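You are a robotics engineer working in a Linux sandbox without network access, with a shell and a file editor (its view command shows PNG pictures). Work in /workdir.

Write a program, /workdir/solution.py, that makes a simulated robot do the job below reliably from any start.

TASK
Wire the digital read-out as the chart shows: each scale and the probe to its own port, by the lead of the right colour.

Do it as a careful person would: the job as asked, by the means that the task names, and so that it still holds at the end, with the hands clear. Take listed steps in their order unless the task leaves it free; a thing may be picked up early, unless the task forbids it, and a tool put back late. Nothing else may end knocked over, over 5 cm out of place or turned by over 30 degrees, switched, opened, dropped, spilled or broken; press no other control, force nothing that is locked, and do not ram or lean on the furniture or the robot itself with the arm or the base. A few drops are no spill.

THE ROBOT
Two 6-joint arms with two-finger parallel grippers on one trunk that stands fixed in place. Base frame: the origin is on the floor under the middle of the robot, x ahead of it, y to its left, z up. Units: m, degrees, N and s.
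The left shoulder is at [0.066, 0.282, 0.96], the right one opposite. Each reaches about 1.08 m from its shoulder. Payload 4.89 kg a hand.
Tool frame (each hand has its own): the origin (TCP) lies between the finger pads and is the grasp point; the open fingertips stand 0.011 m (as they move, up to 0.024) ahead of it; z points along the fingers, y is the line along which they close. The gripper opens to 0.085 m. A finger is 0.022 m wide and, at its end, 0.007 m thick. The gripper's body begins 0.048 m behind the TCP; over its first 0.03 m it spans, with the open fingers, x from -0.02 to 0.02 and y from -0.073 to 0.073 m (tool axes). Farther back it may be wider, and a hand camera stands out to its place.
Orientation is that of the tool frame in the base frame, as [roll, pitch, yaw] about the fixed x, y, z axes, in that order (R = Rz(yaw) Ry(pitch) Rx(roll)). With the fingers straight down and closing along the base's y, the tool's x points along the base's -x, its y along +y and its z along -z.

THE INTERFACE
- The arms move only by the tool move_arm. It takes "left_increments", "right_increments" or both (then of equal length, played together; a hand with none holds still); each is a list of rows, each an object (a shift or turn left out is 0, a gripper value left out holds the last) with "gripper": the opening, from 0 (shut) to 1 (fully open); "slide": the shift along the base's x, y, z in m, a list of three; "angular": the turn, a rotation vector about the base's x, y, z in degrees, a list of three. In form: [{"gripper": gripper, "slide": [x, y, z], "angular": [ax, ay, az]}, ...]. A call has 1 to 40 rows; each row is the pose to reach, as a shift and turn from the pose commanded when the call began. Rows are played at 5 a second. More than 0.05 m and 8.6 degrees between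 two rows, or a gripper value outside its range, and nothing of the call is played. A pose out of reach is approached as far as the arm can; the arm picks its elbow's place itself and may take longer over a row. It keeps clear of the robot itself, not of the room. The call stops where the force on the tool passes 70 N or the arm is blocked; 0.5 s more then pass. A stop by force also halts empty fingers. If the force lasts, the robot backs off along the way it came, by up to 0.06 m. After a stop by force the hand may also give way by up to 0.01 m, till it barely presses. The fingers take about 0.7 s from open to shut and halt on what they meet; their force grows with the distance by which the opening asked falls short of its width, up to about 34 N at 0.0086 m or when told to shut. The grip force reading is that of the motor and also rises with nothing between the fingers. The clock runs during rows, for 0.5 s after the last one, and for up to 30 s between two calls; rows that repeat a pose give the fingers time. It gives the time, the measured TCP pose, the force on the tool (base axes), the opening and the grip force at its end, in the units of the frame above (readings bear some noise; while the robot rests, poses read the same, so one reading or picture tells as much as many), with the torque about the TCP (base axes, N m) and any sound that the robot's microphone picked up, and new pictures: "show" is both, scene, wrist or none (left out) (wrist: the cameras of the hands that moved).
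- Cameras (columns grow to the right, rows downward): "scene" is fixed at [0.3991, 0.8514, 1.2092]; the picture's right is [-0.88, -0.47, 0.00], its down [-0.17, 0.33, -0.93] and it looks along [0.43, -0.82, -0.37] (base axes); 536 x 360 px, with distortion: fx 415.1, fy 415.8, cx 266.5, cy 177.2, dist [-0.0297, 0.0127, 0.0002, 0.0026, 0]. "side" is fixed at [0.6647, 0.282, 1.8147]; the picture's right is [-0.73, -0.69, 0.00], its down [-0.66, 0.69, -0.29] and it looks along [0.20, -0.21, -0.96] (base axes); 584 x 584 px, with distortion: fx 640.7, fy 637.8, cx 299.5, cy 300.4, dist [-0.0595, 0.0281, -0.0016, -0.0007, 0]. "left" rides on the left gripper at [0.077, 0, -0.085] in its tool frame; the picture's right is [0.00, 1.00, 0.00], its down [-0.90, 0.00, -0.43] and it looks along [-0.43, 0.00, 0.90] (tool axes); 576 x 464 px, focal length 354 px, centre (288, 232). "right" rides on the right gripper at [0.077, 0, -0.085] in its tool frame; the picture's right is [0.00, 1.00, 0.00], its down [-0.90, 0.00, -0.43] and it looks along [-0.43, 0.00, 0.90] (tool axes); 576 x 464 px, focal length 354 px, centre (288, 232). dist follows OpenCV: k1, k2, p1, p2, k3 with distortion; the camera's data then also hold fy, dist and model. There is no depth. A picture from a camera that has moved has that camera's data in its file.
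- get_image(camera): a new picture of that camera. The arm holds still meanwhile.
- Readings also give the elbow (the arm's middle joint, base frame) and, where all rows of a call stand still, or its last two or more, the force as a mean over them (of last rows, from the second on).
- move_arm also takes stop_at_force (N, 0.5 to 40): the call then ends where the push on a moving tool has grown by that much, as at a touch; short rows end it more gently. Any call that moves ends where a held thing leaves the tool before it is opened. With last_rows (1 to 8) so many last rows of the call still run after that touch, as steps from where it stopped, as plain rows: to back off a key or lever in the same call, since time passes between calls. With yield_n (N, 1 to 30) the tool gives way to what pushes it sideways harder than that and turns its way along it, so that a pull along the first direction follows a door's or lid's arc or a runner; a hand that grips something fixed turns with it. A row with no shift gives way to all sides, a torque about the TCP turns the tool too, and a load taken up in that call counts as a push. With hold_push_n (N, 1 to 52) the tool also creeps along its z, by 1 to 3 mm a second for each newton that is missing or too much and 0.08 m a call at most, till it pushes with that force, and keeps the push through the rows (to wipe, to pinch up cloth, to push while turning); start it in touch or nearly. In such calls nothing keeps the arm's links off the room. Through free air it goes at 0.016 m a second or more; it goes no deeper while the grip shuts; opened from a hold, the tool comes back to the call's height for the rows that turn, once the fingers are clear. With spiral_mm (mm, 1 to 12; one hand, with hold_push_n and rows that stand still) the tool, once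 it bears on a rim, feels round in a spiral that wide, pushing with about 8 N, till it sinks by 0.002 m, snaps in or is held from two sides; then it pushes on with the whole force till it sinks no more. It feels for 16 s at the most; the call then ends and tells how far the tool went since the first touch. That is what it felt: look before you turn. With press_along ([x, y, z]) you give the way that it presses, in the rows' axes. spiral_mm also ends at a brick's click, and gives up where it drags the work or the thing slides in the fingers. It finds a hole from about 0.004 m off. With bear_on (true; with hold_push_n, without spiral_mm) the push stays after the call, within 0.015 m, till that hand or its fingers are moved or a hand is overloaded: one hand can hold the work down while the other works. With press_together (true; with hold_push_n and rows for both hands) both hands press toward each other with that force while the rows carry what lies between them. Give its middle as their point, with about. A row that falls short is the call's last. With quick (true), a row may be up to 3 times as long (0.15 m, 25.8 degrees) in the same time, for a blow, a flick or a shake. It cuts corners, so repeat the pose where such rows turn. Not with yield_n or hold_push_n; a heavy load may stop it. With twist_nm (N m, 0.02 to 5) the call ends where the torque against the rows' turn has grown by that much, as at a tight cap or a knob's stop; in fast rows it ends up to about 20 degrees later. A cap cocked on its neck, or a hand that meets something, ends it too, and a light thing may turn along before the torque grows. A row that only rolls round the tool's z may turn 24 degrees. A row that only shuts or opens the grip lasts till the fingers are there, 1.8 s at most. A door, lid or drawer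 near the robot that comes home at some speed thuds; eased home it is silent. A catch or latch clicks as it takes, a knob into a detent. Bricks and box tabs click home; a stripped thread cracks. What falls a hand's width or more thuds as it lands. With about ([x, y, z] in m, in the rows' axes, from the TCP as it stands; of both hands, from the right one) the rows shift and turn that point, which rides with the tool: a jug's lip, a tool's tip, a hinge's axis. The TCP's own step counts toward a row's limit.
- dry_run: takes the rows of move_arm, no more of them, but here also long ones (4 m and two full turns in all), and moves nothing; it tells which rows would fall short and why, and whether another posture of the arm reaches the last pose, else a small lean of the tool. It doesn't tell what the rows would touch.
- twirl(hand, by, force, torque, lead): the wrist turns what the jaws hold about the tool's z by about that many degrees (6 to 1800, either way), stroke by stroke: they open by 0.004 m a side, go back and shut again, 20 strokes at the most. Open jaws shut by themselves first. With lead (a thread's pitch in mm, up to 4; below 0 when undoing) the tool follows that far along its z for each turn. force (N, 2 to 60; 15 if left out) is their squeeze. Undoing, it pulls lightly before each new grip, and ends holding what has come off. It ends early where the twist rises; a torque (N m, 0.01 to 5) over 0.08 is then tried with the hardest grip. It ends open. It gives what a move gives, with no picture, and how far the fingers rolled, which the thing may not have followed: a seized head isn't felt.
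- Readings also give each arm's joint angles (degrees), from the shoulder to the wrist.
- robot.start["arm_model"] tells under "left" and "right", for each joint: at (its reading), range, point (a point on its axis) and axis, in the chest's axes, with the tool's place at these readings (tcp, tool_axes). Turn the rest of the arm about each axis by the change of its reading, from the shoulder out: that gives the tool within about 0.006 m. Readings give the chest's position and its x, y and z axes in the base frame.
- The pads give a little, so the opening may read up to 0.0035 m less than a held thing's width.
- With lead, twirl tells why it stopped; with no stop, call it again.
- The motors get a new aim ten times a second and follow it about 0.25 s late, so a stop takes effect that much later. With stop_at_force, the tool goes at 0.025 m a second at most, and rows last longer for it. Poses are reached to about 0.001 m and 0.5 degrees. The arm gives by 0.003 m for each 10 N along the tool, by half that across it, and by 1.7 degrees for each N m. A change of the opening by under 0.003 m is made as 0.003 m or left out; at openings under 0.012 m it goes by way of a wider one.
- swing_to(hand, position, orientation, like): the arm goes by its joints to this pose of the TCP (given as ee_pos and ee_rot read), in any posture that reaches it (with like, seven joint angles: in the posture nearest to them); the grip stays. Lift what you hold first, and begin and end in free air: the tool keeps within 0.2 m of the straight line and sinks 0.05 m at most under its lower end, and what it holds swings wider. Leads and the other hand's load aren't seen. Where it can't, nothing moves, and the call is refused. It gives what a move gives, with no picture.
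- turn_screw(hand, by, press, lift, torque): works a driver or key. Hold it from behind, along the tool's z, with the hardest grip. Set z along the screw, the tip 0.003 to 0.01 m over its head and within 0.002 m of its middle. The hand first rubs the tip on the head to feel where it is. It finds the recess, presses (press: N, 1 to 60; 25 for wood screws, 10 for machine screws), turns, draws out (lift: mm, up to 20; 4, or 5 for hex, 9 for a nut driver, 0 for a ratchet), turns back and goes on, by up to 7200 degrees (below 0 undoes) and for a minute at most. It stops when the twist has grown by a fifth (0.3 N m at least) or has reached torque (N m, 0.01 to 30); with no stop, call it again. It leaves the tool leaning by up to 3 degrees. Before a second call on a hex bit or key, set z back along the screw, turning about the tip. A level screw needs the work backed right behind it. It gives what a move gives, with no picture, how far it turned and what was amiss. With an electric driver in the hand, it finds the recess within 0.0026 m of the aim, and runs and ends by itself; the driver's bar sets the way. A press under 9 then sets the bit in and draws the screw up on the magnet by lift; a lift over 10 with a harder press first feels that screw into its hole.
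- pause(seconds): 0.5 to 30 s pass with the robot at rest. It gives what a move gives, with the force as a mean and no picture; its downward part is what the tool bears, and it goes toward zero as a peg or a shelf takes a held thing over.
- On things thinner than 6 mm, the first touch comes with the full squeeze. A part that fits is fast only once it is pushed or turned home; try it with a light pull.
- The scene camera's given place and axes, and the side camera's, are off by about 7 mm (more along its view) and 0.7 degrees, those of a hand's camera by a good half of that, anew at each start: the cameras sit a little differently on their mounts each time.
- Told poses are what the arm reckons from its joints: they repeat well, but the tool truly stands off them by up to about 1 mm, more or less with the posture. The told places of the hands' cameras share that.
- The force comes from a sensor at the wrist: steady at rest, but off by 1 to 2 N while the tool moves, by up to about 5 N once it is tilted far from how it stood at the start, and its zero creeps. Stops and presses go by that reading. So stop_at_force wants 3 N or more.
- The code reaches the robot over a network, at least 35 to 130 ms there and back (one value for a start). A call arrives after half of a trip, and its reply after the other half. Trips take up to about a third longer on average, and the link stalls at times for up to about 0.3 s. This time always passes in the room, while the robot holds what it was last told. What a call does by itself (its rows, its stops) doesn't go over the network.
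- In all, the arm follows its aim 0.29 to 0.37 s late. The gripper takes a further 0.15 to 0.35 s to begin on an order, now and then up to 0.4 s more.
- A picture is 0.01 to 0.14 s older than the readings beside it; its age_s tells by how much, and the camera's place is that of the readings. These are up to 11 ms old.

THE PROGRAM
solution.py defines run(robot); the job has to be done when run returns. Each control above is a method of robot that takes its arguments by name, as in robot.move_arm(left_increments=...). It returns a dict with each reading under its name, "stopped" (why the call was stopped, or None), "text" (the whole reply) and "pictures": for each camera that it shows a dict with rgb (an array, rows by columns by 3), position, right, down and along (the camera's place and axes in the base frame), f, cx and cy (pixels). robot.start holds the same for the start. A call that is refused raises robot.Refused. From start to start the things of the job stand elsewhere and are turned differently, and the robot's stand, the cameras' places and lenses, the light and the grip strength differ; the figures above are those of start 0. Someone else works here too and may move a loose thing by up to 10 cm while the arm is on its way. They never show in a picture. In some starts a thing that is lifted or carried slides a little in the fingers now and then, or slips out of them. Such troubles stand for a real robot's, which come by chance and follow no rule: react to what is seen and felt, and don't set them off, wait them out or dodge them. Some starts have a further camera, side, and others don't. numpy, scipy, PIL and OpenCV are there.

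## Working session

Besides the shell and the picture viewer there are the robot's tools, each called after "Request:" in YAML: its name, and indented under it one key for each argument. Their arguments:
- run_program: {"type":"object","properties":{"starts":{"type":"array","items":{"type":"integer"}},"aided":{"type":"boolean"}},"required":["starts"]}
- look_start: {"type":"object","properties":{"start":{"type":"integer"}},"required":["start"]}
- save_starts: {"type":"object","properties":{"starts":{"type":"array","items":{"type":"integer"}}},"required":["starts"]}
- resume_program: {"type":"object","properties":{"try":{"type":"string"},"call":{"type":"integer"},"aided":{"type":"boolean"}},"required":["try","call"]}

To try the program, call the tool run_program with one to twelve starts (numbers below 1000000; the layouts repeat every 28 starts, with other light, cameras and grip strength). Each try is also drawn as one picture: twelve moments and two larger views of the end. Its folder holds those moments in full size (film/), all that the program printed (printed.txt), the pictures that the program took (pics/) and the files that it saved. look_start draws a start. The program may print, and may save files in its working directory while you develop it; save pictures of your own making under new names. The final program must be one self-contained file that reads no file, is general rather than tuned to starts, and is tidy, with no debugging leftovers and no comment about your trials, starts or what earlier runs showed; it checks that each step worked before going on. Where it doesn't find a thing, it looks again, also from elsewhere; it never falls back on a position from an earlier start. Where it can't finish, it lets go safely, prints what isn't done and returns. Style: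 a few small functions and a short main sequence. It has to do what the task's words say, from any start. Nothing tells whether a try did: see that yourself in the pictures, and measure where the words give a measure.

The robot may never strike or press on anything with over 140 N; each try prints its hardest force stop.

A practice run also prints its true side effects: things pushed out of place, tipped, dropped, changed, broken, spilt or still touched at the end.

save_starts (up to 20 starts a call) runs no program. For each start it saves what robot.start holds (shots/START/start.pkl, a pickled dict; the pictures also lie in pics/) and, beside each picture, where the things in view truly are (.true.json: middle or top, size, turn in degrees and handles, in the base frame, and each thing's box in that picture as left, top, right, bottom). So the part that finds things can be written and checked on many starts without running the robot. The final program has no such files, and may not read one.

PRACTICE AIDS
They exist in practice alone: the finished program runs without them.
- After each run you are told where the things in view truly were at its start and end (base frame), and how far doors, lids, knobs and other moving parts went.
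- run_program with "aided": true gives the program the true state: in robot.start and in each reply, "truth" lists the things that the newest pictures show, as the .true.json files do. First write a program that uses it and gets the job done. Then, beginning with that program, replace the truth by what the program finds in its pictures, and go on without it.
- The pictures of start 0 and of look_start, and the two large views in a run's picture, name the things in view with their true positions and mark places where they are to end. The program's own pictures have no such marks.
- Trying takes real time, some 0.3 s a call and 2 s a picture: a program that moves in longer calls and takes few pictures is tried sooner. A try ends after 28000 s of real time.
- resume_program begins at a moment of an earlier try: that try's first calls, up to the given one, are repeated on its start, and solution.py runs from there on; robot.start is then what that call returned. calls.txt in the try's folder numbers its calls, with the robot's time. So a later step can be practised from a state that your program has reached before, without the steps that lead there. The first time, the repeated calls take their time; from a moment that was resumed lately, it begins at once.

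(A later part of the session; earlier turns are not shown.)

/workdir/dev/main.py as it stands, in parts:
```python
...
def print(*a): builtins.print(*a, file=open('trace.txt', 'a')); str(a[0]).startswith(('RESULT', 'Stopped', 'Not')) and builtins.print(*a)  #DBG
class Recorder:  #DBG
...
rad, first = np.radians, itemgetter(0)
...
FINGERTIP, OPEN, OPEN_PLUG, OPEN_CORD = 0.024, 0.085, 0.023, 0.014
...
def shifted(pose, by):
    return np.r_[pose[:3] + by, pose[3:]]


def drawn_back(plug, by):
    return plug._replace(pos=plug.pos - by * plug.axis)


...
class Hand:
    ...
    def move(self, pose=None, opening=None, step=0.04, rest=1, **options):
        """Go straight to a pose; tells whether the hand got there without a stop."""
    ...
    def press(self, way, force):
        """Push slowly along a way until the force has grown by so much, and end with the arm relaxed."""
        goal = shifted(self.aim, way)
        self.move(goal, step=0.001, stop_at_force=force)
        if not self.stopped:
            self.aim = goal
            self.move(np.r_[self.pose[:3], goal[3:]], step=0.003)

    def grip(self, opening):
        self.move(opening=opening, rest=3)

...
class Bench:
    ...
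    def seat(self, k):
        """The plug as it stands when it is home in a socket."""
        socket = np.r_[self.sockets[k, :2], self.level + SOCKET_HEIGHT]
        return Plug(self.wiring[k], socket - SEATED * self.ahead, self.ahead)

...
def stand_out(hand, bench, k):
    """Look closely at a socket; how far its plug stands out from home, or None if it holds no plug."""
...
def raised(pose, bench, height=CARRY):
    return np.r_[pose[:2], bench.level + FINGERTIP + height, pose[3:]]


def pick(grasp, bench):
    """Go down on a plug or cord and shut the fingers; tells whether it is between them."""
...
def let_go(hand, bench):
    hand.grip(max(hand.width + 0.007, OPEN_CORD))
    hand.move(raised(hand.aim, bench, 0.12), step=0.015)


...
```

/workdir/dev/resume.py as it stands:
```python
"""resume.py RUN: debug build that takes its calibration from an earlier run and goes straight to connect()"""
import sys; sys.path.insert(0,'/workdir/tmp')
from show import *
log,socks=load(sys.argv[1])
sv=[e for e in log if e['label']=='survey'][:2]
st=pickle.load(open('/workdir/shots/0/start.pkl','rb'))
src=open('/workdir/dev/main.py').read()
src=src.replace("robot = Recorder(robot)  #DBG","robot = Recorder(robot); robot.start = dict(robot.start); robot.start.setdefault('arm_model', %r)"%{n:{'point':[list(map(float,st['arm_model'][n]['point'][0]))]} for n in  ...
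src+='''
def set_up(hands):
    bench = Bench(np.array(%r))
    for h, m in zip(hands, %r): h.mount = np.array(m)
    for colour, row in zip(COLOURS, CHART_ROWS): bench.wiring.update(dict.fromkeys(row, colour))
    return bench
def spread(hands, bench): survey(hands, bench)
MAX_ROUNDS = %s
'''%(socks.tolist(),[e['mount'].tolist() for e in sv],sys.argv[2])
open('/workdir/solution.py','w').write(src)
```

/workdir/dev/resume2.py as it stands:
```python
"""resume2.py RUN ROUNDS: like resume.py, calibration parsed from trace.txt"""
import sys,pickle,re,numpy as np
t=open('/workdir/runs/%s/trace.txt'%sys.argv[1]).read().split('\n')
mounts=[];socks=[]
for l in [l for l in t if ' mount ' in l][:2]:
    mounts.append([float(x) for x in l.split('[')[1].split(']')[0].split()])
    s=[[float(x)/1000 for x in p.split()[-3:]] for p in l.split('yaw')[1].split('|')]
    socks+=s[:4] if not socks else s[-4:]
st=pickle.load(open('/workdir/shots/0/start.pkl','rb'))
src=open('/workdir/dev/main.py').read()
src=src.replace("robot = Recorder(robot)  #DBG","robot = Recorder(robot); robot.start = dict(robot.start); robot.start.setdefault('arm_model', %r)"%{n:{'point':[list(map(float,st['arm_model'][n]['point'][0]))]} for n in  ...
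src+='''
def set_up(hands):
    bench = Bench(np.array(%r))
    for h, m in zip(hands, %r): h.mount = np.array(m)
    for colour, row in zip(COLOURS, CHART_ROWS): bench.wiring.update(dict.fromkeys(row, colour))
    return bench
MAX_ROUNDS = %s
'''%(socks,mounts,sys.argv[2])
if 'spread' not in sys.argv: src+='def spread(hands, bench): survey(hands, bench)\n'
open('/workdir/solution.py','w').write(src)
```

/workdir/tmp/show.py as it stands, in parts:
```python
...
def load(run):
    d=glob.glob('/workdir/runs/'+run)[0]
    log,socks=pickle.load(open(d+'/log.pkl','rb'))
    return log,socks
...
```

View /workdir/tmp/a.png

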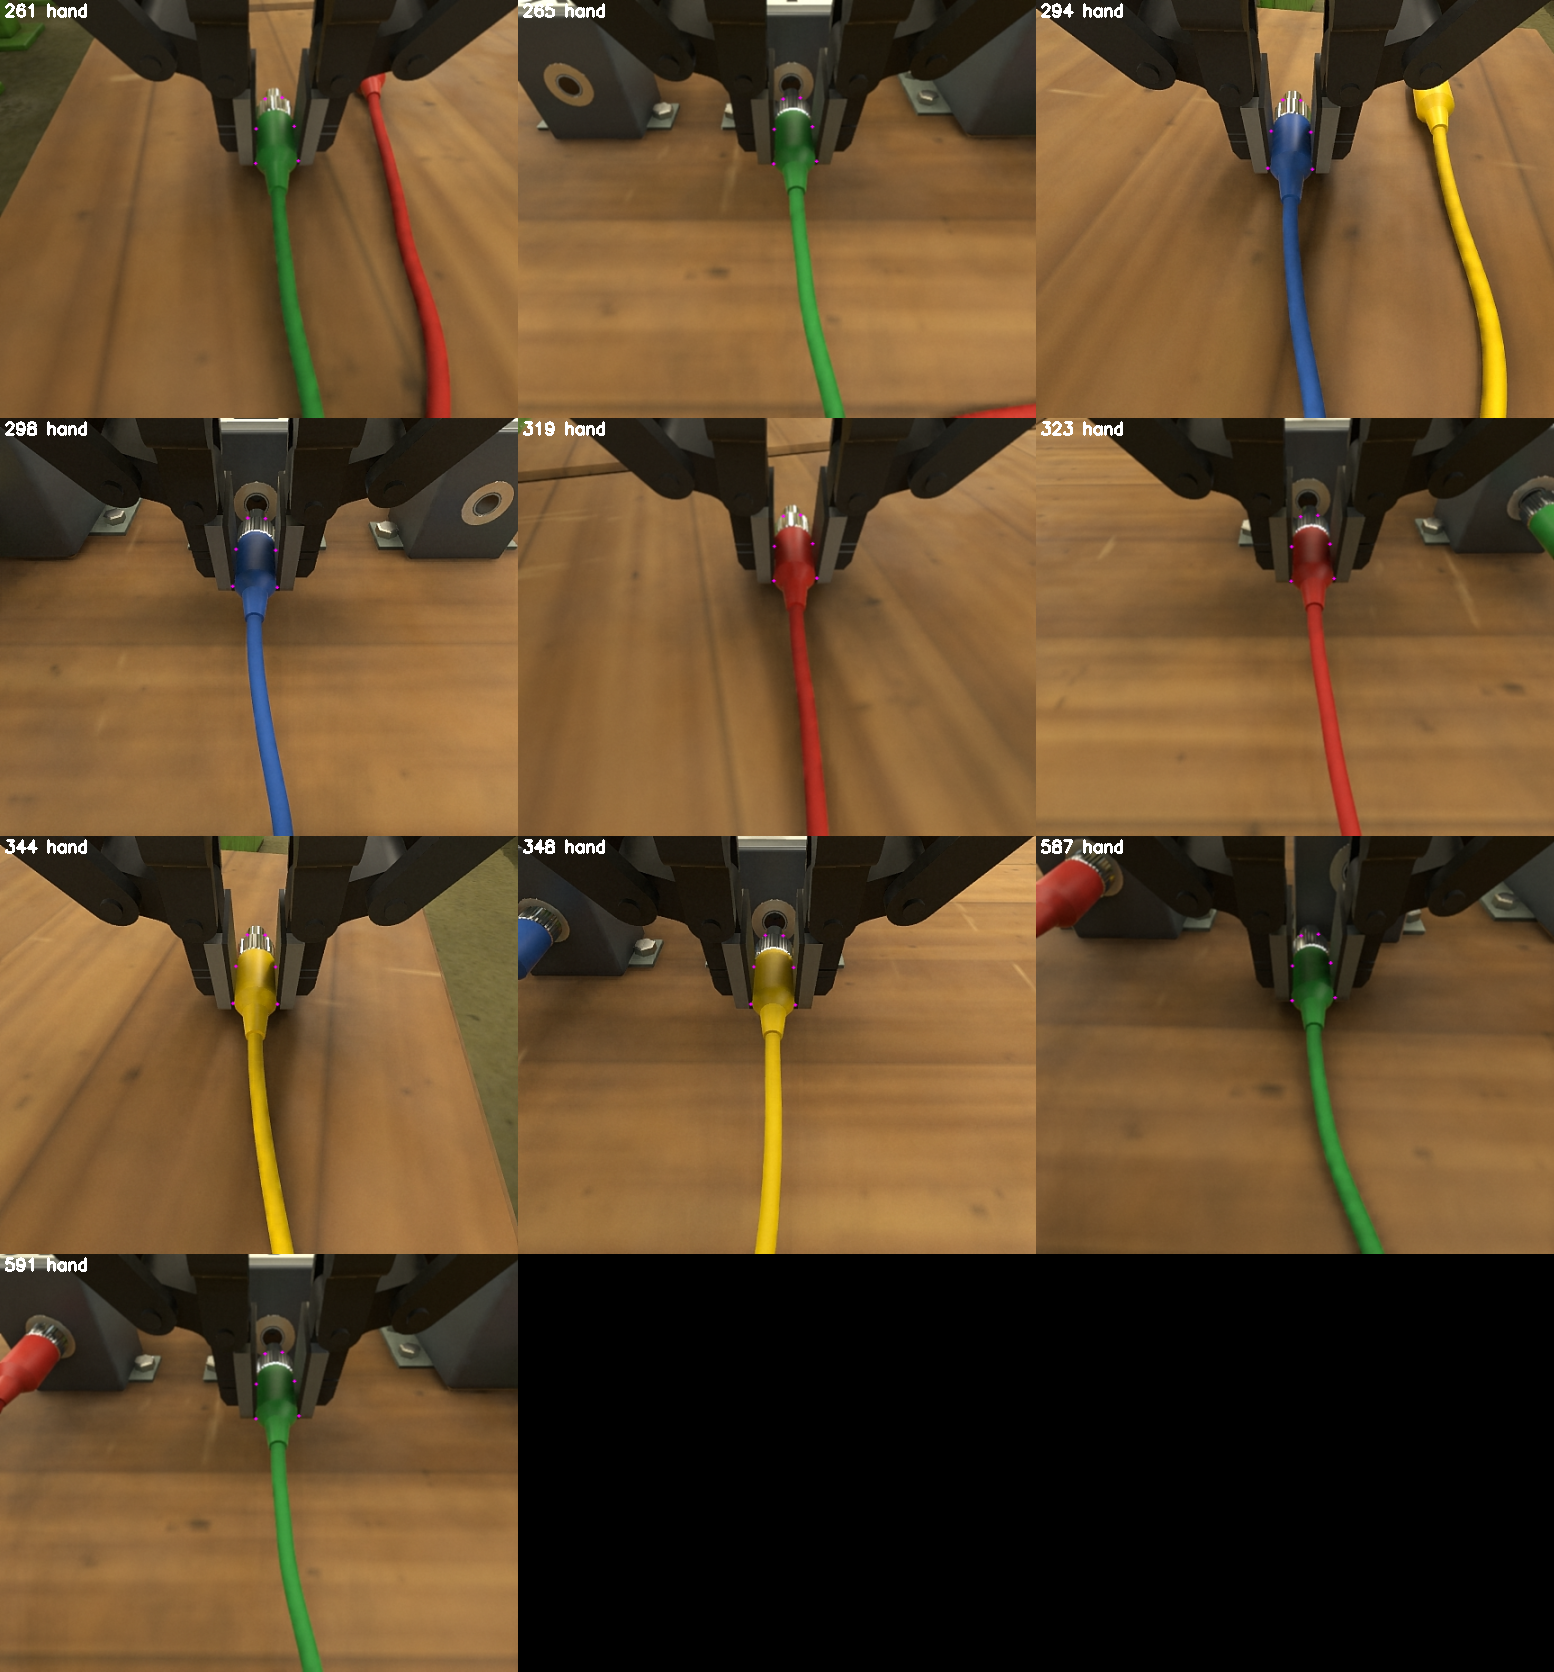

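```bash
cd /workdir; python - <<'E'
import sys; sys.path.insert(0,'/workdir/tmp')
from show import *
import cv2, numpy as np
log,socks=load('019_start36')
ims=[]
for e in log:
    if e['label']=='seat1' and e['picture']['n'] in (272,280,409,518,599,546):
        im=cv2.imdecode(e['picture']['rgb'],1)[...,::-1]
        c=im[210:330,200:400]
        c=cv2.resize(c,None,fx=2.6,fy=2.6,interpolation=cv2.INTER_CUBIC)
        cv2.putText(c,str(e['picture']['n']),(5,20),0,0.7,(255,255,255),2)
        ims.append(c)
cv2.imwrite('tmp/a.png',np.vstack([np.hstack(ims[:3]),np.hstack(ims[3:6])]))
E
sed -n 264,273p runs/019_start36/calls.txt; grep -h -E "push (30|40)" runs/01[89]_*/trace.txt | awk '{print $2,$4,$5,$NF}' | tr -d '[,' | sort -k2 -n | awk '{printf "%s:%s:%s%s  ", $1,$2,$3,($4=="NOSTOP"?"!":"")}'; echo; grep -h -E "^ +seat" runs/01[89]_*/trace.txt | tr -d '[' | awk '{print $5}' | sort -n | uniq -c | awk '{printf "%s:%s ", $2,$1}'
```

```text
264 580.2 s move_arm
265 580.3 s get_image
266 585.8 s move_arm
267 589.8 s move_arm
268 591.5 s move_arm
269 593.9 s move_arm
270 595.1 s move_arm
271 598.9 s move_arm
272 599.0 s get_image
273 602.7 s move_arm
40:-3.6:-3.9!  30:-2.3:-1.4!  30:-2.2:-1.5!  30:-2.1:-5.0!  30:-2.0:-1.0!  30:-2.0:-4.6!  30:-1.9:-1.3!  30:-1.8:-3.1  40:-1.7:-1.9  30:-1.6:-0.4!  30:-1.6:-1.4  30:-1.5:-3.1  30:-1.5:4.3!  30:-1.4:-1.0  30:-1.4:-1.5  30:-1.4:-2.3!  30:-1.3:-1.2  30:-1.3:-1.7  30:-1.3:3.5  30:-1.2:-2.4  30:-1.2:-3.3  30:-1.2:2.4!  30:-1.1:-1.1  30:-1.1:-1.1  30:-1.0:-0.2!  30:-1.0:-0.4  30:-1.0:-0.5!  30:-1.0:-0.9!  30:-1.0:-1.6  30:-1.0:-1.8  30:-1.0:-2.1  30:-1.0:-2.2  30:-0.9:-0.6!  30:-0.9:-1.2  30:-0.9:-2.0!  30:-0.9:-2.5  30:-0.9:-3.1  30:-0.8:-0.3  30:-0.8:-1.0  30:-0.8:-1.5  30:-0.8:-1.7  30:-0.8:-2.1!  30:-0.8:-2.5  30:-0.8:-2.6  30:-0.8:-3.5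  30:-0.8:-5.7  30:-0.8:3.5!  30:-0.7:-1.1  30:-0.7:-1.1  30:-0.7:-1.2  30:-0.7:-1.9  30:-0.7:-3.5  30:-0.7:-4.2  30:-0.7:0.2  30:-0.7:1.1  30:-0.6:-0.9  30:-0.6:-1.0!  30:-0.6:-1.1  30:-0.6:-2.0  30:-0.6:-2.9  30:-0.5:-0.6  30:-0.5:-1.2  30:-0.5:-1.5  30:-0.5:-1.5  30:-0.5:-4.6  30:-0.5:0.1  30:-0.5:1.4!  30:-0.4:-1.7  30:-0.4:-1.8  30:-0.4:-2.5  30:-0.4:-2.6  30:-0.3:-0.9  30:-0.3:-1.7  30:-0.3:-1.8  30:-0.3:-2.1  30:-0.3:-2.6  30:-0.3:0.4  30:-0.2:-0.4  30:-0.2:-0.7  30:-0.2:-0.8  30:-0.2:-2.6  30:-0.2:-2.9  30:-0.2:-3.0  30:-0.2:0.3  30:-0.1:-1.3  30:-0.1:-1.6  30:-0.1:-1.7  30:-0.1:-1.8  30:-0.1:-1.9  30:-0.1:-2.2  30:-0.1:-2.3  30:-0.1:-3.5  30:-0.1:-4.0  30:-0.1:-5.4  30:-0.0:-0.2  30:0.0:-0.4  30:0.1:-0.3  30:0.1:-1.1  30:0.1:-1.3  30:0.1:-1.6  30:0.1:-1.7  30:0.1:-3.4  30:0.2:-0.4  30:0.2:-0.6  30:0.2:-1.7  30:0.2:-2.2  30:0.2:-2.4  30:0.2:-5.3  30:0.3:-1.3  30:0.3:-1.5  30:0.3:-2.1  30:0.3:-2.5  30:0.3:-2.6  30:0.3:-3.2  30:0.3:-3.3  30:0.3:-3.8  30:0.3:-4.5  30:0.3:8.4  30:0.4:-2.1  30:0.4:-3.0  30:0.4:-3.2  30:0.4:-3.6  30:0.4:-4.0  40:0.4:-1.6  30:0.5:-0.3  30:0.5:-0.6  30:0.5:-1.6  30:0.5:-2.5  30:0.5:0.0  30:0.6:-0.9  30:0.6:-1.1  30:0.6:-1.5  30:0.6:-1.8  30:0.6:-2.0  30:0.6:-2.3  30:0.7:-0.7  30:0.7:-1.1  30:0.7:-3.5  30:0.8:-0.3  30:0.8:-1.4  30:0.8:-1.4  30:0.8:-1.9  30:0.9:2.8!  30:1.0:-1.4  30:1.0:-2.1  30:1.0:-2.4  30:1.0:-3.4  30:1.2:-3.1  30:1.2:-4.6  30:1.4:-2.5  30:1.4:0.0  30:1.7:-2.9  30:1.9:-2.5  30:2.1:-1.8  30:2.4:-2.6  30:4.1:1.3  
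-1.6:3 -1.4:2 -1.3:2 -1.2:2 -1.1:4 -1.:3 -0.9:8 -0.8:13 -0.7:18 -0.6:30 -0.5:19 -0.4:25 -0.3:23 -0.2:45 -0.1:25 -0.:14 0.:17 0.1:19 0.2:20 0.3:12 0.4:11 0.5:13 0.6:7 0.7:4 0.8:5 0.9:1 1.2:2 3.5:1 4.5:1 4.6:1 4.9:1 5.:1 5.7:1 5.8:1 6.6:1 6.7:2 7.:2 7.2:1 
```

View /workdir/tmp/a.png

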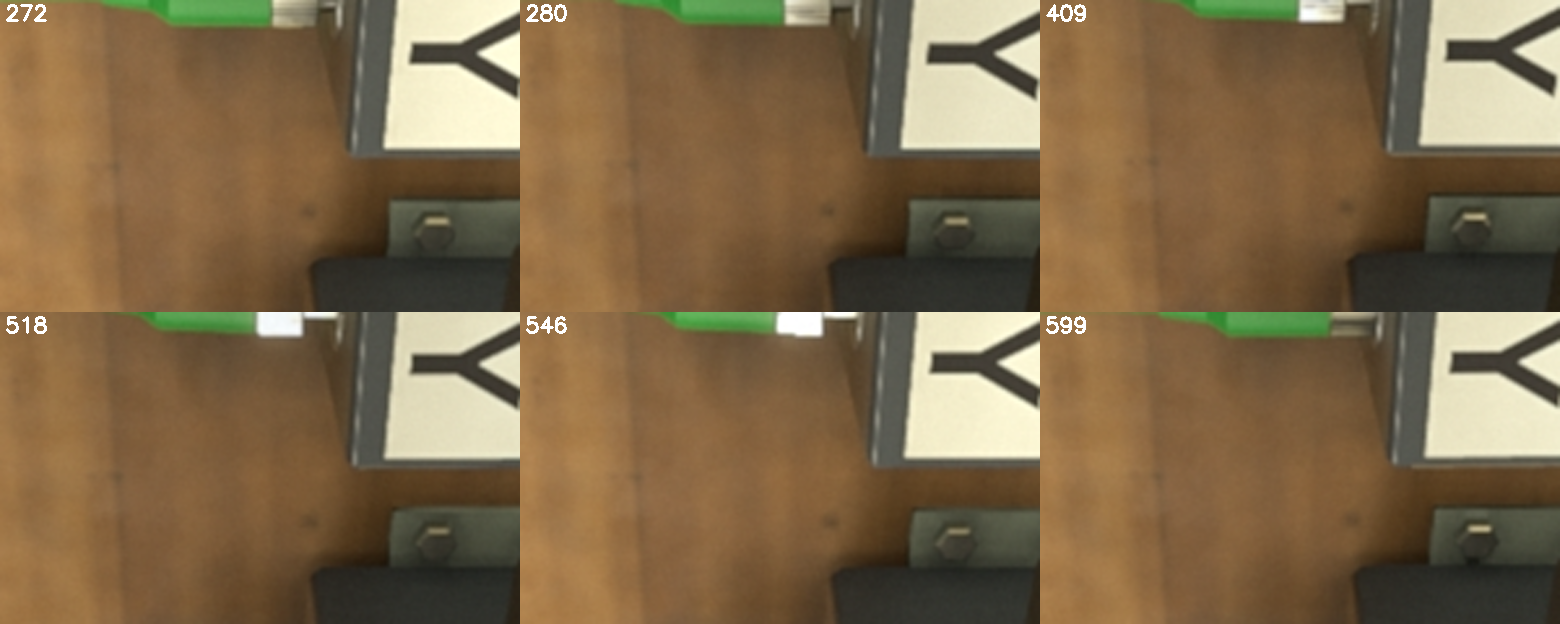

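```bash
cd /workdir; cat > solution.py <<'E'
import numpy as np
def run(robot):
    def rep(tag,r):
        g=robot.get_image(camera='left')
        t=[x for x in g['truth'] if 'green plug' in x['name']]
        t=min(t,key=lambda x:abs(x['middle'][1]-0.195))
        print(tag,'hand',np.round(np.array(r['left_ee_pos'])*1000,1).tolist(),r['left_ee_rot'][1],'F',r['left_force'],'w',r['left_width'],'plug',np.round(np.array(t['middle'])*1000,1).tolist(),np.round(np.array(t['size'])*1000,1).tolist(),r.get('sound') or '')
        return r
    def step(d):
        return robot.move_arm(left_increments=[{'slide':[d,0,0]}]*3)
    r=rep('start',step(0.009))
    for i in range(20):
        r=rep('push',step(0.0015))
        if r['left_force'][0]<-45: break
    for i in range(22):
        r=rep('pull',step(-0.0015))
    print(r['text'][:600])
E
```

```text
(no output)
```

Request:
resume_program:
  try: "019_start36"
  call: 265
  aided: true

```text
start 36: the program crashed; ended at 582 s after 2 calls; force stops 0; side effects: dro green lead a is still touched; picture: runs/020_start36/film.png
truly, at the start (base frame, m): red lead middle [0.754, 0.034, 0.743]; red plug middle [0.751, 0.293, 0.748], turned -180.0 degrees; red plug middle [0.756, -0.225, 0.748], turned 1.0 degrees; green lead middle [0.701, 0.078, 0.744]; green plug middle [0.704, 0.336, 0.748], turned 177.0 degrees; green plug middle [0.687, -0.179, 0.748], turned -14.0 degrees; blue lead middle [0.796, -0.114, 0.743]; blue plug middle [0.802, 0.145, 0.748], turned 179.0 degrees; blue plug middle [0.79, -0.373, 0.748], turned -1.0 degrees; yellow lead middle [0.678, -0.044, 0.743]; yellow plug middle [0.639, 0.207, 0.748], turned -156.0 degrees; yellow plug middle [0.66, -0.301, 0.748], turned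 -5.0 degrees
truly, at the end (base frame, m): red lead middle [0.72, 0.226, 0.749]; red plug middle [0.75, 0.475, 0.748], turned -13.0 degrees; red plug middle [0.83, 0.058, 0.774], turned 97.0 degrees; green lead middle [0.686, 0.1, 0.755]; green plug middle [0.815, 0.195, 0.774], turned -46.0 degrees; green plug middle [0.83, 0.006, 0.774], turned 95.0 degrees; blue lead middle [0.707, -0.217, 0.748]; blue plug middle [0.83, -0.046, 0.773], turned -65.0 degrees; blue plug middle [0.726, -0.466, 0.748], turned -167.0 degrees; yellow lead middle [0.69, -0.265, 0.749]; yellow plug middle [0.83, -0.098, 0.774], turned -86.0 degrees; yellow plug middle [0.669, -0.517, 0.748], turned -178.0 degrees; wiring chart middle [1.179, 0.052, 0.888], turned -89.0 degrees
Traceback (most recent call last):
  File "solution.py", line 11, in run
    r=rep('start',step(0.009))
  File "solution.py", line 6, in rep
    t=min(t,key=lambda x:abs(x['middle'][1]-0.195))
  File "solution.py", line 6, in <lambda>
    t=min(t,key=lambda x:abs(x['middle'][1]-0.195))
                             ~^^^^^^^^^^
KeyError: 'middle'
```

```bash
cd /workdir; python -c "
import json
t=json.load(open('shots/0/pics/000_side.true.json'))
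t=t if isinstance(t,list) else t.get('things',t)
print(json.dumps(t)[:900])"; cat solution.py | head -12; ls runs | tail -3
```

```text
[{"name": "red lead", "centre": [0.807, 0.221, 0.744], "corners": [[0.861, 0.433, 0.748], [0.684, 0.046, 0.748], [0.684, 0.046, 0.748], [0.861, 0.433, 0.748]], "top_z": 0.748, "box": [149, 370, 389, 478]}, {"name": "red plug", "centre": [0.864, 0.468, 0.748], "size": [0.016, 0.016, 0.052], "yaw": -5.0, "tilt": 90, "foot_top_z": [0.739, 0.757], "box": [118, 475, 152, 505]}, {"name": "red plug", "centre": [0.655, 0.027, 0.748], "size": [0.016, 0.016, 0.052], "yaw": 127.0, "tilt": 89, "foot_top_z": [0.738, 0.758], "box": [388, 376, 426, 388]}, {"name": "green lead", "centre": [0.702, -0.028, 0.743], "corners": [[0.683, 0.195, 0.748], [0.683, 0.195, 0.748], [0.721, -0.251, 0.748], [0.721, -0.251, 0.748]], "top_z": 0.748, "box": [330, 245, 483, 444]}, {"name": "green plug", "centre": [0.68, 0.23, 0.748], "size": [0.016, 0.016, 0.052], "yaw": 8.0, "tilt": 90, "foot_top_z": [0.74, 0.756], "box"
import numpy as np
def run(robot):
    def rep(tag,r):
        g=robot.get_image(camera='left')
        t=[x for x in g['truth'] if 'green plug' in x['name']]
        t=min(t,key=lambda x:abs(x['middle'][1]-0.195))
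        print(tag,'hand',np.round(np.array(r['left_ee_pos'])*1000,1).tolist(),r['left_ee_rot'][1],'F',r['left_force'],'w',r['left_width'],'plug',np.round(np.array(t['middle'])*1000,1).tolist(),np.round(np.array(t['size'])*1000,1).tolist(),r.get('sound') or '')
        return r
    def step(d):
        return robot.move_arm(left_increments=[{'slide':[d,0,0]}]*3)
    r=rep('start',step(0.009))
    for i in range(20):
019_start44
019_start45
020_start36
```

```bash
cd /workdir; cat > solution.py <<'E'
import numpy as np
def run(robot):
    def rep(tag,r):
        g=robot.get_image(camera='left')
        t=[x for x in g['truth'] if 'green plug' in x['name']]
        t=min(t,key=lambda x:abs(x['centre'][1]-0.195))
        print(tag,np.round(np.array(r['left_ee_pos'])*1000,1)[[0,2]].tolist(),r['left_ee_rot'][1],'F',r['left_force'],'w',r['left_width'],'plug',t['centre'],t['tilt'],t['foot_top_z'],r.get('sound') or '')
        return r
    def step(d):
        return robot.move_arm(left_increments=[{'slide':[d,0,0]}]*3)
    r=rep('start',step(0.009))
    for i in range(20):
        r=rep('push',step(0.0015))
        if r['left_force'][0]<-45: break
    for i in range(20):
        r=rep('pull',step(-0.0015))
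E
```

```text
(no output)
```

Request:
resume_program:
  try: "019_start36"
  call: 265
  aided: true

```text
start 36: the program ran to its end; ended at 643 s after 82 calls; force stops 0; side effects: dro green lead a is still touched; picture: runs/021_start36/film.png
truly, at the start (base frame, m): red lead middle [0.754, 0.034, 0.743]; red plug middle [0.751, 0.293, 0.748], turned -180.0 degrees; red plug middle [0.756, -0.225, 0.748], turned 1.0 degrees; green lead middle [0.701, 0.078, 0.744]; green plug middle [0.704, 0.336, 0.748], turned 177.0 degrees; green plug middle [0.687, -0.179, 0.748], turned -14.0 degrees; blue lead middle [0.796, -0.114, 0.743]; blue plug middle [0.802, 0.145, 0.748], turned 179.0 degrees; blue plug middle [0.79, -0.373, 0.748], turned -1.0 degrees; yellow lead middle [0.678, -0.044, 0.743]; yellow plug middle [0.639, 0.207, 0.748], turned -156.0 degrees; yellow plug middle [0.66, -0.301, 0.748], turned -5.0 degrees
truly, at the end (base frame, m): red lead middle [0.72, 0.226, 0.749]; red plug middle [0.75, 0.475, 0.748], turned -13.0 degrees; red plug middle [0.83, 0.058, 0.774], turned 97.0 degrees; green lead middle [0.683, 0.1, 0.755]; green plug middle [0.808, 0.195, 0.774], turned -77.0 degrees; green plug middle [0.83, 0.006, 0.774], turned 95.0 degrees; blue lead middle [0.707, -0.217, 0.748]; blue plug middle [0.83, -0.046, 0.773], turned -65.0 degrees; blue plug middle [0.726, -0.466, 0.748], turned -167.0 degrees; yellow lead middle [0.69, -0.265, 0.749]; yellow plug middle [0.83, -0.098, 0.774], turned -86.0 degrees; yellow plug middle [0.669, -0.517, 0.748], turned -178.0 degrees; wiring chart middle [1.179, 0.052, 0.888], turned -89.0 degrees
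63, 0.783] 
push [815.6, 792.4] 13.5 F [-30.3, 2.2, 2.8] w 0.0157 plug [0.826, 0.195, 0.773] 93 [0.763, 0.783] 
push [816.9, 792.3] 13.5 F [-30.1, 2.0, 2.9] w 0.0157 plug [0.826, 0.195, 0.773] 93 [0.762, 0.783] 
push [818.5, 792.1] 13.5 F [-30.0, 2.1, 4.1] w 0.0157 plug [0.826, 0.195, 0.773] 93 [0.762, 0.783] 
push [821.7, 792.2] 13.7 F [-24.1, 2.1, 3.2] w 0.0157 plug [0.828, 0.195, 0.773] 93 [0.762, 0.784] 
push [823.0, 792.2] 13.5 F [-25.6, 1.5, 3.3] w 0.0157 plug [0.83, 0.195, 0.773] 93 [0.762, 0.784] 
pull [823.0, 792.1] 13.6 F [-20.2, 1.7, 2.6] w 0.0157 plug [0.83, 0.195, 0.773] 93 [0.762, 0.784] 
pull [822.9, 792.1] 13.9 F [-15.7, 0.1, 2.1] w 0.0157 plug [0.83, 0.195, 0.773] 93 [0.762, 0.784] 
pull [822.8, 792.0] 14.2 F [-8.7, -0.6, 0.7] w 0.0157 plug [0.83, 0.195, 0.773] 93 [0.762, 0.784] 
pull [822.8, 792.0] 14.3 F [-5.9, -0.1, 0.2] w 0.0157 plug [0.83, 0.195, 0.773] 93 [0.762, 0.784] 
pull [822.7, 792.0] 14.5 F [-2.3, -1.8, -1.5] w 0.0157 plug [0.83, 0.195, 0.773] 93 [0.762, 0.784] 
pull [822.6, 791.9] 14.7 F [3.2, -0.5, -4.9] w 0.0157 plug [0.83, 0.195, 0.773] 93 [0.762, 0.784] 
pull [822.5, 791.9] 14.9 F [7.1, -2.0, -5.9] w 0.0157 plug [0.83, 0.195, 0.773] 93 [0.762, 0.784] 
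pull [822.3, 792.1] 15.2 F [11.4, -3.6, -6.9] w 0.0157 plug [0.83, 0.195, 0.773] 93 [0.762, 0.784] 
pull [822.2, 792.1] 15.5 F [17.3, -2.6, -7.4] w 0.0157 plug [0.83, 0.195, 0.773] 93 [0.762, 0.784] 
pull [820.1, 792.0] 15.5 F [15.2, -3.1, -6.8] w 0.0157 plug [0.827, 0.195, 0.773] 93 [0.762, 0.784] 
pull [820.0, 792.0] 15.6 F [17.8, -2.4, -7.4] w 0.0157 plug [0.827, 0.195, 0.773] 93 [0.762, 0.784] 
pull [812.7, 792.3] 14.9 F [-0.2, -1.3, -4.8] w 0.0157 plug [0.82, 0.195, 0.773] 92 [0.763, 0.784] 
pull [811.6, 792.3] 15.0 F [0.1, 0.6, -3.3] w 0.0157 plug [0.819, 0.195, 0.773] 92 [0.763, 0.784] 
pull [809.8, 793.5] 15.2 F [0.4, 0.2, -0.3] w 0.0157 plug [0.817, 0.195, 0.774] 93 [0.764, 0.785] 
pull [808.9, 793.1] 15.2 F [0.4, -0.2, -0.4] w 0.0157 plug [0.816, 0.195, 0.774] 93 [0.764, 0.785] 
pull [806.8, 792.8] 15.2 F [0.4, 0.0, 0.0] w 0.0157 plug [0.814, 0.195, 0.774] 93 [0.763, 0.785] 
pull [805.8, 793.2] 15.2 F [0.2, 0.0, 0.3] w 0.0157 plug [0.813, 0.195, 0.774] 93 [0.763, 0.784] 
pull [803.9, 793.6] 15.2 F [0.2, -0.1, -0.3] w 0.0157 plug [0.811, 0.195, 0.775] 93 [0.764, 0.785] 
pull [802.6, 793.8] 15.2 F [0.5, -0.7, -0.4] w 0.0157 plug [0.81, 0.195, 0.775] 93 [0.764, 0.785] 
pull [800.9, 793.3] 15.2 F [0.3, -0.1, -0.2] w 0.0157 plug [0.808, 0.195, 0.774] 93 [0.764, 0.785]
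```

```bash
cd /workdir; head -22 runs/021_start36/printed.txt | cut -c1-130
```

```text
start [800.8, 793.7] 15.2 F [-0.4, -0.2, -0.3] w 0.016 plug [0.815, 0.195, 0.774] 90 [0.766, 0.783] 
push [802.5, 793.7] 15.2 F [-0.1, 0.2, -0.5] w 0.016 plug [0.817, 0.195, 0.774] 90 [0.766, 0.782] 
push [803.5, 793.7] 15.2 F [-0.4, 0.2, -0.4] w 0.016 plug [0.818, 0.195, 0.774] 90 [0.766, 0.782] 
push [804.4, 794.1] 15.2 F [-2.3, 0.6, 0.3] w 0.016 plug [0.819, 0.195, 0.774] 89 [0.766, 0.783] 
push [805.4, 793.9] 15.0 F [-5.0, 0.4, 1.1] w 0.016 plug [0.82, 0.195, 0.774] 89 [0.766, 0.783] 
push [806.1, 793.6] 14.8 F [-7.4, -0.5, 1.3] w 0.016 plug [0.821, 0.195, 0.774] 90 [0.766, 0.783] 
push [806.5, 793.3] 14.8 F [-9.2, -0.4, 2.0] w 0.016 plug [0.821, 0.195, 0.774] 90 [0.766, 0.782] 
push [809.0, 793.5] 14.9 F [-6.4, 0.4, 1.8] w 0.016 plug [0.823, 0.195, 0.774] 90 [0.765, 0.782] 
push [809.6, 793.3] 14.7 F [-11.4, -0.7, 2.9] w 0.016 plug [0.824, 0.195, 0.774] 90 [0.765, 0.782] 
push [810.0, 793.2] 14.6 F [-13.6, 1.3, 2.8] w 0.016 plug [0.824, 0.195, 0.774] 91 [0.765, 0.782] 
push [810.3, 793.3] 14.4 F [-17.5, 0.7, 2.7] w 0.016 plug [0.825, 0.195, 0.774] 91 [0.765, 0.782] 
push [811.2, 792.9] 14.2 F [-19.9, 2.3, 2.7] w 0.016 plug [0.825, 0.195, 0.773] 92 [0.764, 0.782] 
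push [811.5, 792.9] 14.0 F [-22.6, 1.5, 2.4] w 0.016 plug [0.825, 0.195, 0.773] 92 [0.764, 0.782] 
push [811.7, 792.6] 13.8 F [-25.2, 0.8, 2.6] w 0.016 plug [0.825, 0.195, 0.773] 92 [0.764, 0.783] 
push [813.0, 792.6] 13.6 F [-28.8, 2.4, 3.0] w 0.016 plug [0.826, 0.195, 0.773] 93 [0.763, 0.783] 
push [814.1, 792.5] 13.5 F [-29.8, 1.4, 3.0] w 0.016 plug [0.826, 0.195, 0.773] 93 [0.763, 0.783] 
push [815.6, 792.4] 13.5 F [-30.3, 2.2, 2.8] w 0.0157 plug [0.826, 0.195, 0.773] 93 [0.763, 0.783] 
push [816.9, 792.3] 13.5 F [-30.1, 2.0, 2.9] w 0.0157 plug [0.826, 0.195, 0.773] 93 [0.762, 0.783] 
push [818.5, 792.1] 13.5 F [-30.0, 2.1, 4.1] w 0.0157 plug [0.826, 0.195, 0.773] 93 [0.762, 0.783] 
push [821.7, 792.2] 13.7 F [-24.1, 2.1, 3.2] w 0.0157 plug [0.828, 0.195, 0.773] 93 [0.762, 0.784] 
push [823.0, 792.2] 13.5 F [-25.6, 1.5, 3.3] w 0.0157 plug [0.83, 0.195, 0.773] 93 [0.762, 0.784] 
pull [823.0, 792.1] 13.6 F [-20.2, 1.7, 2.6] w 0.0157 plug [0.83, 0.195, 0.773] 93 [0.762, 0.784] 
```

```bash
cd /workdir; python dev/resume2.py 019_start36 1; cat >> solution.py <<'E'

def run(robot):
    robot = Recorder(robot); robot.start = dict(robot.start); robot.start.setdefault('arm_model', {n: {'point': [[0.066, 0.282 * s, 0]]} for n, s in (('left', 1), ('right', -1))})
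    hands = [Hand(robot, 'left'), Hand(robot, 'right')]; bench = set_up(hands); hand = hands[0]
    hand.opening = 0
    def rep(tag):
        g = robot.get_image(camera='left')
        t = min([x for x in g['truth'] if 'green plug' in x['name']], key=lambda x: abs(x['centre'][1] - 0.195))
        builtins.print(tag, (hand.pose[:3] * 1000).round(1), np.degrees(hand.pose[3:]).round(1), hand.reply['left_force'], t['centre'], t['tilt'])
    before = hand.pose.copy(); home = shifted(before, 0.0245 * bench.ahead)
    for variant in ('straight', 'plain', 'wiggle'):
        hand.press(0.03 * bench.ahead, 12); rep(variant)
        line, goal = hand.pose.copy(), hand.aim.copy()
        for i in range(12):
            off = line - hand.pose
            off[:3] -= (off[:3] @ bench.ahead) * bench.ahead
            if variant == 'plain': off *= 0
            if variant == 'wiggle': off[4] += rad(1.5) * (-1) ** i
            hand.aim = goal; goal = shifted(goal + off, 0.002 * bench.ahead)
            hand.move(goal, step=0.001); rep('  push')
            if hand.reply['left_force'][0] < -35 or (hand.pose - home)[:3] @ bench.ahead > 0.003: break
        hand.aim = goal; hand.move(shifted(hand.pose, 0.001 * bench.ahead), step=0.003); rep('  relax')
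        hand.move(before, step=0.002); hand.move(before); rep('  out')
E
```

```text
(no output)
```

Request:
resume_program:
  try: "019_start36"
  call: 265
  aided: true

```text
start 36: the program ran to its end; ended at 656 s after 65 calls; force stops 0; side effects: dro green lead a is still touched; picture: runs/022_start36/film.png
truly, at the start (base frame, m): red lead middle [0.754, 0.034, 0.743]; red plug middle [0.751, 0.293, 0.748], turned -180.0 degrees; red plug middle [0.756, -0.225, 0.748], turned 1.0 degrees; green lead middle [0.701, 0.078, 0.744]; green plug middle [0.704, 0.336, 0.748], turned 177.0 degrees; green plug middle [0.687, -0.179, 0.748], turned -14.0 degrees; blue lead middle [0.796, -0.114, 0.743]; blue plug middle [0.802, 0.145, 0.748], turned 179.0 degrees; blue plug middle [0.79, -0.373, 0.748], turned -1.0 degrees; yellow lead middle [0.678, -0.044, 0.743]; yellow plug middle [0.639, 0.207, 0.748], turned -156.0 degrees; yellow plug middle [0.66, -0.301, 0.748], turned -5.0 degrees
truly, at the end (base frame, m): red lead middle [0.72, 0.226, 0.749]; red plug middle [0.75, 0.475, 0.748], turned -13.0 degrees; red plug middle [0.83, 0.058, 0.774], turned 97.0 degrees; green lead middle [0.68, 0.099, 0.755]; green plug middle [0.803, 0.195, 0.774], turned -85.0 degrees; green plug middle [0.83, 0.006, 0.774], turned 96.0 degrees; blue lead middle [0.707, -0.217, 0.748]; blue plug middle [0.83, -0.046, 0.773], turned -65.0 degrees; blue plug middle [0.726, -0.466, 0.748], turned -167.0 degrees; yellow lead middle [0.69, -0.265, 0.749]; yellow plug middle [0.83, -0.098, 0.774], turned -86.0 degrees; yellow plug middle [0.669, -0.517, 0.748], turned -178.0 degrees; wiring chart middle [1.179, 0.052, 0.888], turned -89.0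 degrees
793.3] [ 0.1 14.5  0.2] [-14.4, 0.9, 1.8] [0.824, 0.195, 0.774] 90
  push [810.6 194.8 793.4] [ 0.  14.3  0.2] [-17.5, 0.7, 2.2] [0.825, 0.195, 0.774] 91
  push [811.3 194.9 792.8] [ 0.  14.5 -0.2] [-21.3, 1.5, 1.7] [0.825, 0.195, 0.773] 92
  push [811.8 195.  792.7] [ 0.  14.4  0.1] [-25.3, 0.5, 0.1] [0.826, 0.195, 0.773] 92
  push [812.6 194.4 792.8] [ 0.4 14.3  0.4] [-28.1, -0.5, 0.9] [0.826, 0.195, 0.773] 92
  push [816.8 195.  793.1] [ 0.1 14.9 -0.1] [-20.4, -1.3, -2.3] [0.83, 0.195, 0.773] 91
  push [817.2 195.1 793.5] [-0.1 14.7  0.1] [-26.3, -0.6, -0.4] [0.83, 0.195, 0.774] 91
  push [819.3 194.8 793.8] [ 0.  14.6  0.4] [-26.9, -0.3, 0.7] [0.83, 0.195, 0.774] 90
  push [819.9 194.9 793.7] [-0.  14.6  0.2] [-29.5, -1.0, 0.8] [0.83, 0.195, 0.774] 90
  relax [820.  194.9 793.7] [-0.2 14.7  0.1] [-3.2, -1.2, -0.1] [0.83, 0.195, 0.774] 90
  out [792.1 195.2 793.2] [-0.2 15.8 -0.2] [0.5, 0.2, -0.3] [0.803, 0.195, 0.774] 90
plain [813.8 195.  793.9] [-0.  15.4 -0.1] [-0.9, -0.4, -0.4] [0.824, 0.195, 0.774] 89
  push [814.  194.9 794.2] [ 0. 15.  0.] [-7.7, 0.5, 1.2] [0.824, 0.195, 0.774] 89
  push [814.2 194.9 794.3] [ 0.1 14.7  0. ] [-14.4, 1.1, 2.3] [0.824, 0.195, 0.775] 89
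  push [814.5 195.  794.3] [-0.  14.7  0. ] [-17.0, 0.9, 4.0] [0.825, 0.195, 0.774] 89
  push [815.2 194.9 794.3] [ 0.1 14.5  0.1] [-21.3, 1.8, 5.2] [0.825, 0.195, 0.775] 89
  push [816.1 194.6 794.3] [ 0.  14.2  0.1] [-25.1, 0.8, 5.2] [0.826, 0.195, 0.774] 89
  push [819.9 194.8 794.1] [ 0.  14.4  0.1] [-19.2, 0.9, 2.1] [0.83, 0.195, 0.774] 89
  relax [819.9 194.9 794.1] [-0.1 14.4  0.1] [-3.8, -0.9, -0.2] [0.83, 0.195, 0.774] 89
  out [792.3 195.  793.2] [ 0.5 15.4  0.2] [0.3, -0.1, -0.1] [0.802, 0.195, 0.773] 90
wiggle [814.1 194.8 793.4] [ 0.5 15.2  0.2] [-1.2, -0.5, -0.5] [0.824, 0.195, 0.774] 91
  push [813.6 194.8 792.6] [ 0.4 16.4  0.1] [-7.0, 0.4, 0.9] [0.824, 0.195, 0.773] 92
  push [814.7 194.7 794.3] [ 0.3 13.7 -0. ] [-10.5, 0.4, 1.1] [0.824, 0.195, 0.774] 89
  push [814.4 194.6 792.7] [ 0.3 16.2  0.3] [-16.3, 0.4, 1.4] [0.825, 0.195, 0.773] 92
  push [815.8 194.8 794.2] [ 0.4 13.7  0.1] [-20.4, 0.6, 2.6] [0.825, 0.195, 0.774] 89
  push [815.6 194.7 792.8] [ 0.3 16.4  0.5] [-26.1, 0.4, 2.5] [0.826, 0.195, 0.773] 92
  push [820.2 194.7 793.8] [ 0.5 14.4 -0. ] [-19.3, -0.2, 3.5] [0.83, 0.195, 0.774] 90
  relax [820.2 194.9 793.9] [ 0.4 14.3 -0.3] [-3.6, -1.1, -0.2] [0.83, 0.195, 0.774] 90
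  out [792.4 195.2 793.6] [-0.4 15.4  0.1] [-0.3, 0.1, -0.5] [0.803, 0.195, 0.774] 91
```

```bash
cd /workdir; python dev/resume2.py 019_start36 1; cat >> solution.py <<'E'

def run(robot):
    robot = Recorder(robot); robot.start = dict(robot.start); robot.start.setdefault('arm_model', {n: {'point': [[0.066, 0.282 * s, 0]]} for n, s in (('left', 1), ('right', -1))})
    hands = [Hand(robot, 'left'), Hand(robot, 'right')]; bench = set_up(hands); hand = hands[0]
    def rep(tag):
        g = robot.get_image(camera='left')
        t = min([x for x in g['truth'] if 'green plug' in x['name']], key=lambda x: abs(x['centre'][1] - 0.195))
        builtins.print(tag, (hand.pose[:3] * 1000).round(1), np.degrees(hand.pose[4]).round(1), hand.reply['left_force'], 'w', round(hand.width*1000,1), t['centre'], t['tilt'], file=open('trace.txt','a'))
    def steps(n, limit, straight):
        line, goal = hand.pose.copy(), hand.aim.copy()
        for i in range(n):
            off = (line - hand.pose) * straight
            off[:3] -= (off[:3] @ bench.ahead) * bench.ahead
            hand.aim = goal; goal = shifted(goal + off, 0.002 * bench.ahead)
            hand.move(goal, step=0.001); rep('  push')
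            if hand.reply['left_force'][0] < -limit: break
        hand.aim = goal; hand.move(shifted(hand.pose, 0.001 * bench.ahead), step=0.003); rep('  relax')
    plug = drawn_back(bench.seat(1), 0.0035)
    grasp = bench.grasp(hand, plug.pos - 0.03 * plug.axis, plug.axis)
    hand.move(raised(grasp.pose, bench), OPEN_PLUG); hand.move(grasp.pose, step=0.004, stop_at_force=6); rep('down')
    hand.grip(0.009); rep('shut')
    steps(12, 42, 0)
    hand.grip(OPEN_PLUG); rep('open'); hand.move(raised(hand.aim, bench, 0.12), step=0.015)
    out = stand_out(hand, bench, 1)
    plug = drawn_back(bench.seat(1), out)
    if pick(bench.grasp(hand, plug.pos, plug.axis), bench):
        rep('regrip'); steps(12, 35, 1); let_go(hand, bench)
    stand_out(hand, bench, 1)
E
```

```text
(no output)
```

Request:
resume_program:
  try: "019_start36"
  call: 272
  aided: true

```text
start 36: the program ran to its end; ended at 677 s after 65 calls; force stops 0; side effects: none; picture: runs/023_start36/film.png
truly, at the start (base frame, m): red lead middle [0.754, 0.034, 0.743]; red plug middle [0.751, 0.293, 0.748], turned -180.0 degrees; red plug middle [0.756, -0.225, 0.748], turned 1.0 degrees; green lead middle [0.701, 0.078, 0.744]; green plug middle [0.704, 0.336, 0.748], turned 177.0 degrees; green plug middle [0.687, -0.179, 0.748], turned -14.0 degrees; blue lead middle [0.796, -0.114, 0.743]; blue plug middle [0.802, 0.145, 0.748], turned 179.0 degrees; blue plug middle [0.79, -0.373, 0.748], turned -1.0 degrees; yellow lead middle [0.678, -0.044, 0.743]; yellow plug middle [0.639, 0.207, 0.748], turned -156.0 degrees; yellow plug middle [0.66, -0.301, 0.748], turned -5.0 degrees
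truly, at the end (base frame, m): red lead middle [0.72, 0.226, 0.749]; red plug middle [0.75, 0.475, 0.748], turned -13.0 degrees; red plug middle [0.83, 0.058, 0.774], turned 97.0 degrees; green lead middle [0.693, 0.101, 0.756]; green plug middle [0.83, 0.195, 0.774], turned -89.0 degrees; green plug middle [0.83, 0.006, 0.774], turned 95.0 degrees; blue lead middle [0.707, -0.217, 0.748]; blue plug middle [0.83, -0.046, 0.773], turned -65.0 degrees; blue plug middle [0.726, -0.466, 0.748], turned -167.0 degrees; yellow lead middle [0.69, -0.265, 0.749]; yellow plug middle [0.83, -0.098, 0.774], turned -86.0 degrees; yellow plug middle [0.669, -0.517, 0.748], turned -178.0 degrees; wiring chart middle [1.179, 0.052, 0.888], turned -89.0 degrees
```

```bash
cd /workdir; cat runs/023_start36/trace.txt | cut -c1-130; ls runs/023_start36/pics | head -50 | tr '\n' ' '
```

```text
down [782.2 195.  793.1] 15.1 [0.4, -0.5, -0.1] w 23.2 [0.826, 0.195, 0.773] 92
shut [782.1 194.9 793.1] 15.1 [0.4, -0.7, 0.2] w 8.8 [0.826, 0.195, 0.773] 92
  push [784.  194.7 793.7] 15.1 [-0.9, 0.8, 0.9] w 8.8 [0.826, 0.195, 0.773] 92
  push [784.8 195.  794.1] 15.0 [-2.7, -0.6, 1.1] w 9.2 [0.826, 0.195, 0.773] 92
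  push [785.5 194.9 794. ] 14.7 [-9.3, 0.6, 3.2] w 9.5 [0.826, 0.195, 0.773] 92
  push [785.9 194.8 794. ] 14.5 [-13.6, 1.8, 4.3] w 10.1 [0.826, 0.195, 0.773] 93
  push [786.4 194.8 794.2] 14.2 [-19.1, 0.7, 5.5] w 10.4 [0.826, 0.195, 0.773] 93
  push [786.7 194.7 794. ] 14.0 [-23.2, 2.0, 6.1] w 10.4 [0.826, 0.195, 0.773] 93
  push [787.4 194.5 794. ] 13.8 [-27.5, 3.0, 5.7] w 11.2 [0.826, 0.195, 0.773] 94
  push [787.5 194.5 793.9] 13.5 [-33.1, 2.2, 6.5] w 11.2 [0.826, 0.195, 0.773] 94
  push [787.7 194.4 793.9] 13.1 [-40.4, 2.8, 7.8] w 11.2 [0.826, 0.195, 0.773] 94
  push [787.9 194.2 794.1] 12.8 [-46.7, 3.9, 9.2] w 11.2 [0.826, 0.195, 0.773] 94
   ~ 26 left [0.789 0.194 0.794 0.    0.223 0.002] [ 0.788  0.194  0.794 -0.005  0.223  0.009] [-2.9, 0.4, 1.2] stopped in row 6 (
  relax [788.  194.2 794.5] 12.8 [-2.9, 0.4, 1.2] w 11.2 [0.827, 0.195, 0.773] 92
open [788.4 194.5 794.1] 12.7 [0.1, -0.3, 0.1] w 23.6 [0.827, 0.195, 0.773] 92
   seat 1 score 0.90 [3.  0.1 0. ] #32
   gripped 16.0 off [ 0.1 -0.6  0.3] [0.1, 0.4, -0.1] 30.4
regrip [812.7 194.5 793.6] 15.0 [0.1, 0.4, -0.1] w 16.0 [0.827, 0.195, 0.773] 92
  push [812.7 194.7 793.7] 14.8 [-6.1, -1.2, 0.8] w 16.0 [0.827, 0.195, 0.773] 92
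  push [812.8 194.7 793.7] 14.6 [-13.9, -0.1, 3.5] w 16.0 [0.827, 0.195, 0.773] 92
  push [812.9 194.4 793.6] 14.7 [-20.9, 0.5, 4.7] w 16.0 [0.827, 0.195, 0.773] 92
  push [813.1 194.8 793.7] 14.7 [-24.2, 2.8, 5.2] w 16.0 [0.827, 0.195, 0.773] 92
  push [815.8 194.8 793.3] 14.7 [-21.9, 2.3, 3.6] w 15.7 [0.83, 0.195, 0.773] 93
  push [815.8 195.  793.3] 14.7 [-27.9, 2.9, 4.9] w 15.7 [0.83, 0.195, 0.773] 93
  push [816.8 194.5 793.4] 15.1 [-31.2, 4.3, 5.1] w 15.7 [0.83, 0.195, 0.773] 92
  push [819.3 194.9 793.3] 14.9 [-31.1, 5.8, 4.3] w 15.7 [0.83, 0.195, 0.773] 92
  push [821.  194.7 793.3] 14.8 [-32.4, 6.8, 3.6] w 15.7 [0.83, 0.195, 0.773] 91
  push [822.7 194.9 793.5] 14.8 [-33.2, 6.5, 3.8] w 15.7 [0.83, 0.195, 0.774] 91
  push [822.9 194.7 793.5] 14.9 [-37.0, 8.3, 5.0] w 15.7 [0.83, 0.195, 0.774] 90
  relax [823.1 194.7 793.7] 14.7 [-2.8, -0.8, 0.3] w 15.7 [0.83, 0.195, 0.774] 90
   seat 1 score 0.92 [-0.5  0.4  0. ] #65
320_left.json 320_left.png 323_left.json 323_left.png 325_left.json 325_left.png 327_left.json 327_left.png 330_left.json 330_left.png 332_left.json 332_left.png 334_left.json 334_left.png 336_left.json 336_left.png 338_left.json 338_left.png 340_left.json 340_left.png 342_left.json 342_left.png 344_left.json 344_left.png 346_left.json 346_left.png 348_left.json 348_left.png 350_left.json 350_left.png 353_left.json 353_left.png 359_left.json 359_left.png 361_left.json 361_left.png 363_left.json 363_left.png 365_left.json 365_left.png 367_left.json 367_left.png 369_left.json 369_left.png 371_left.json 371_left.png 373_left.json 373_left.png 375_left.json 375_left.png 
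```

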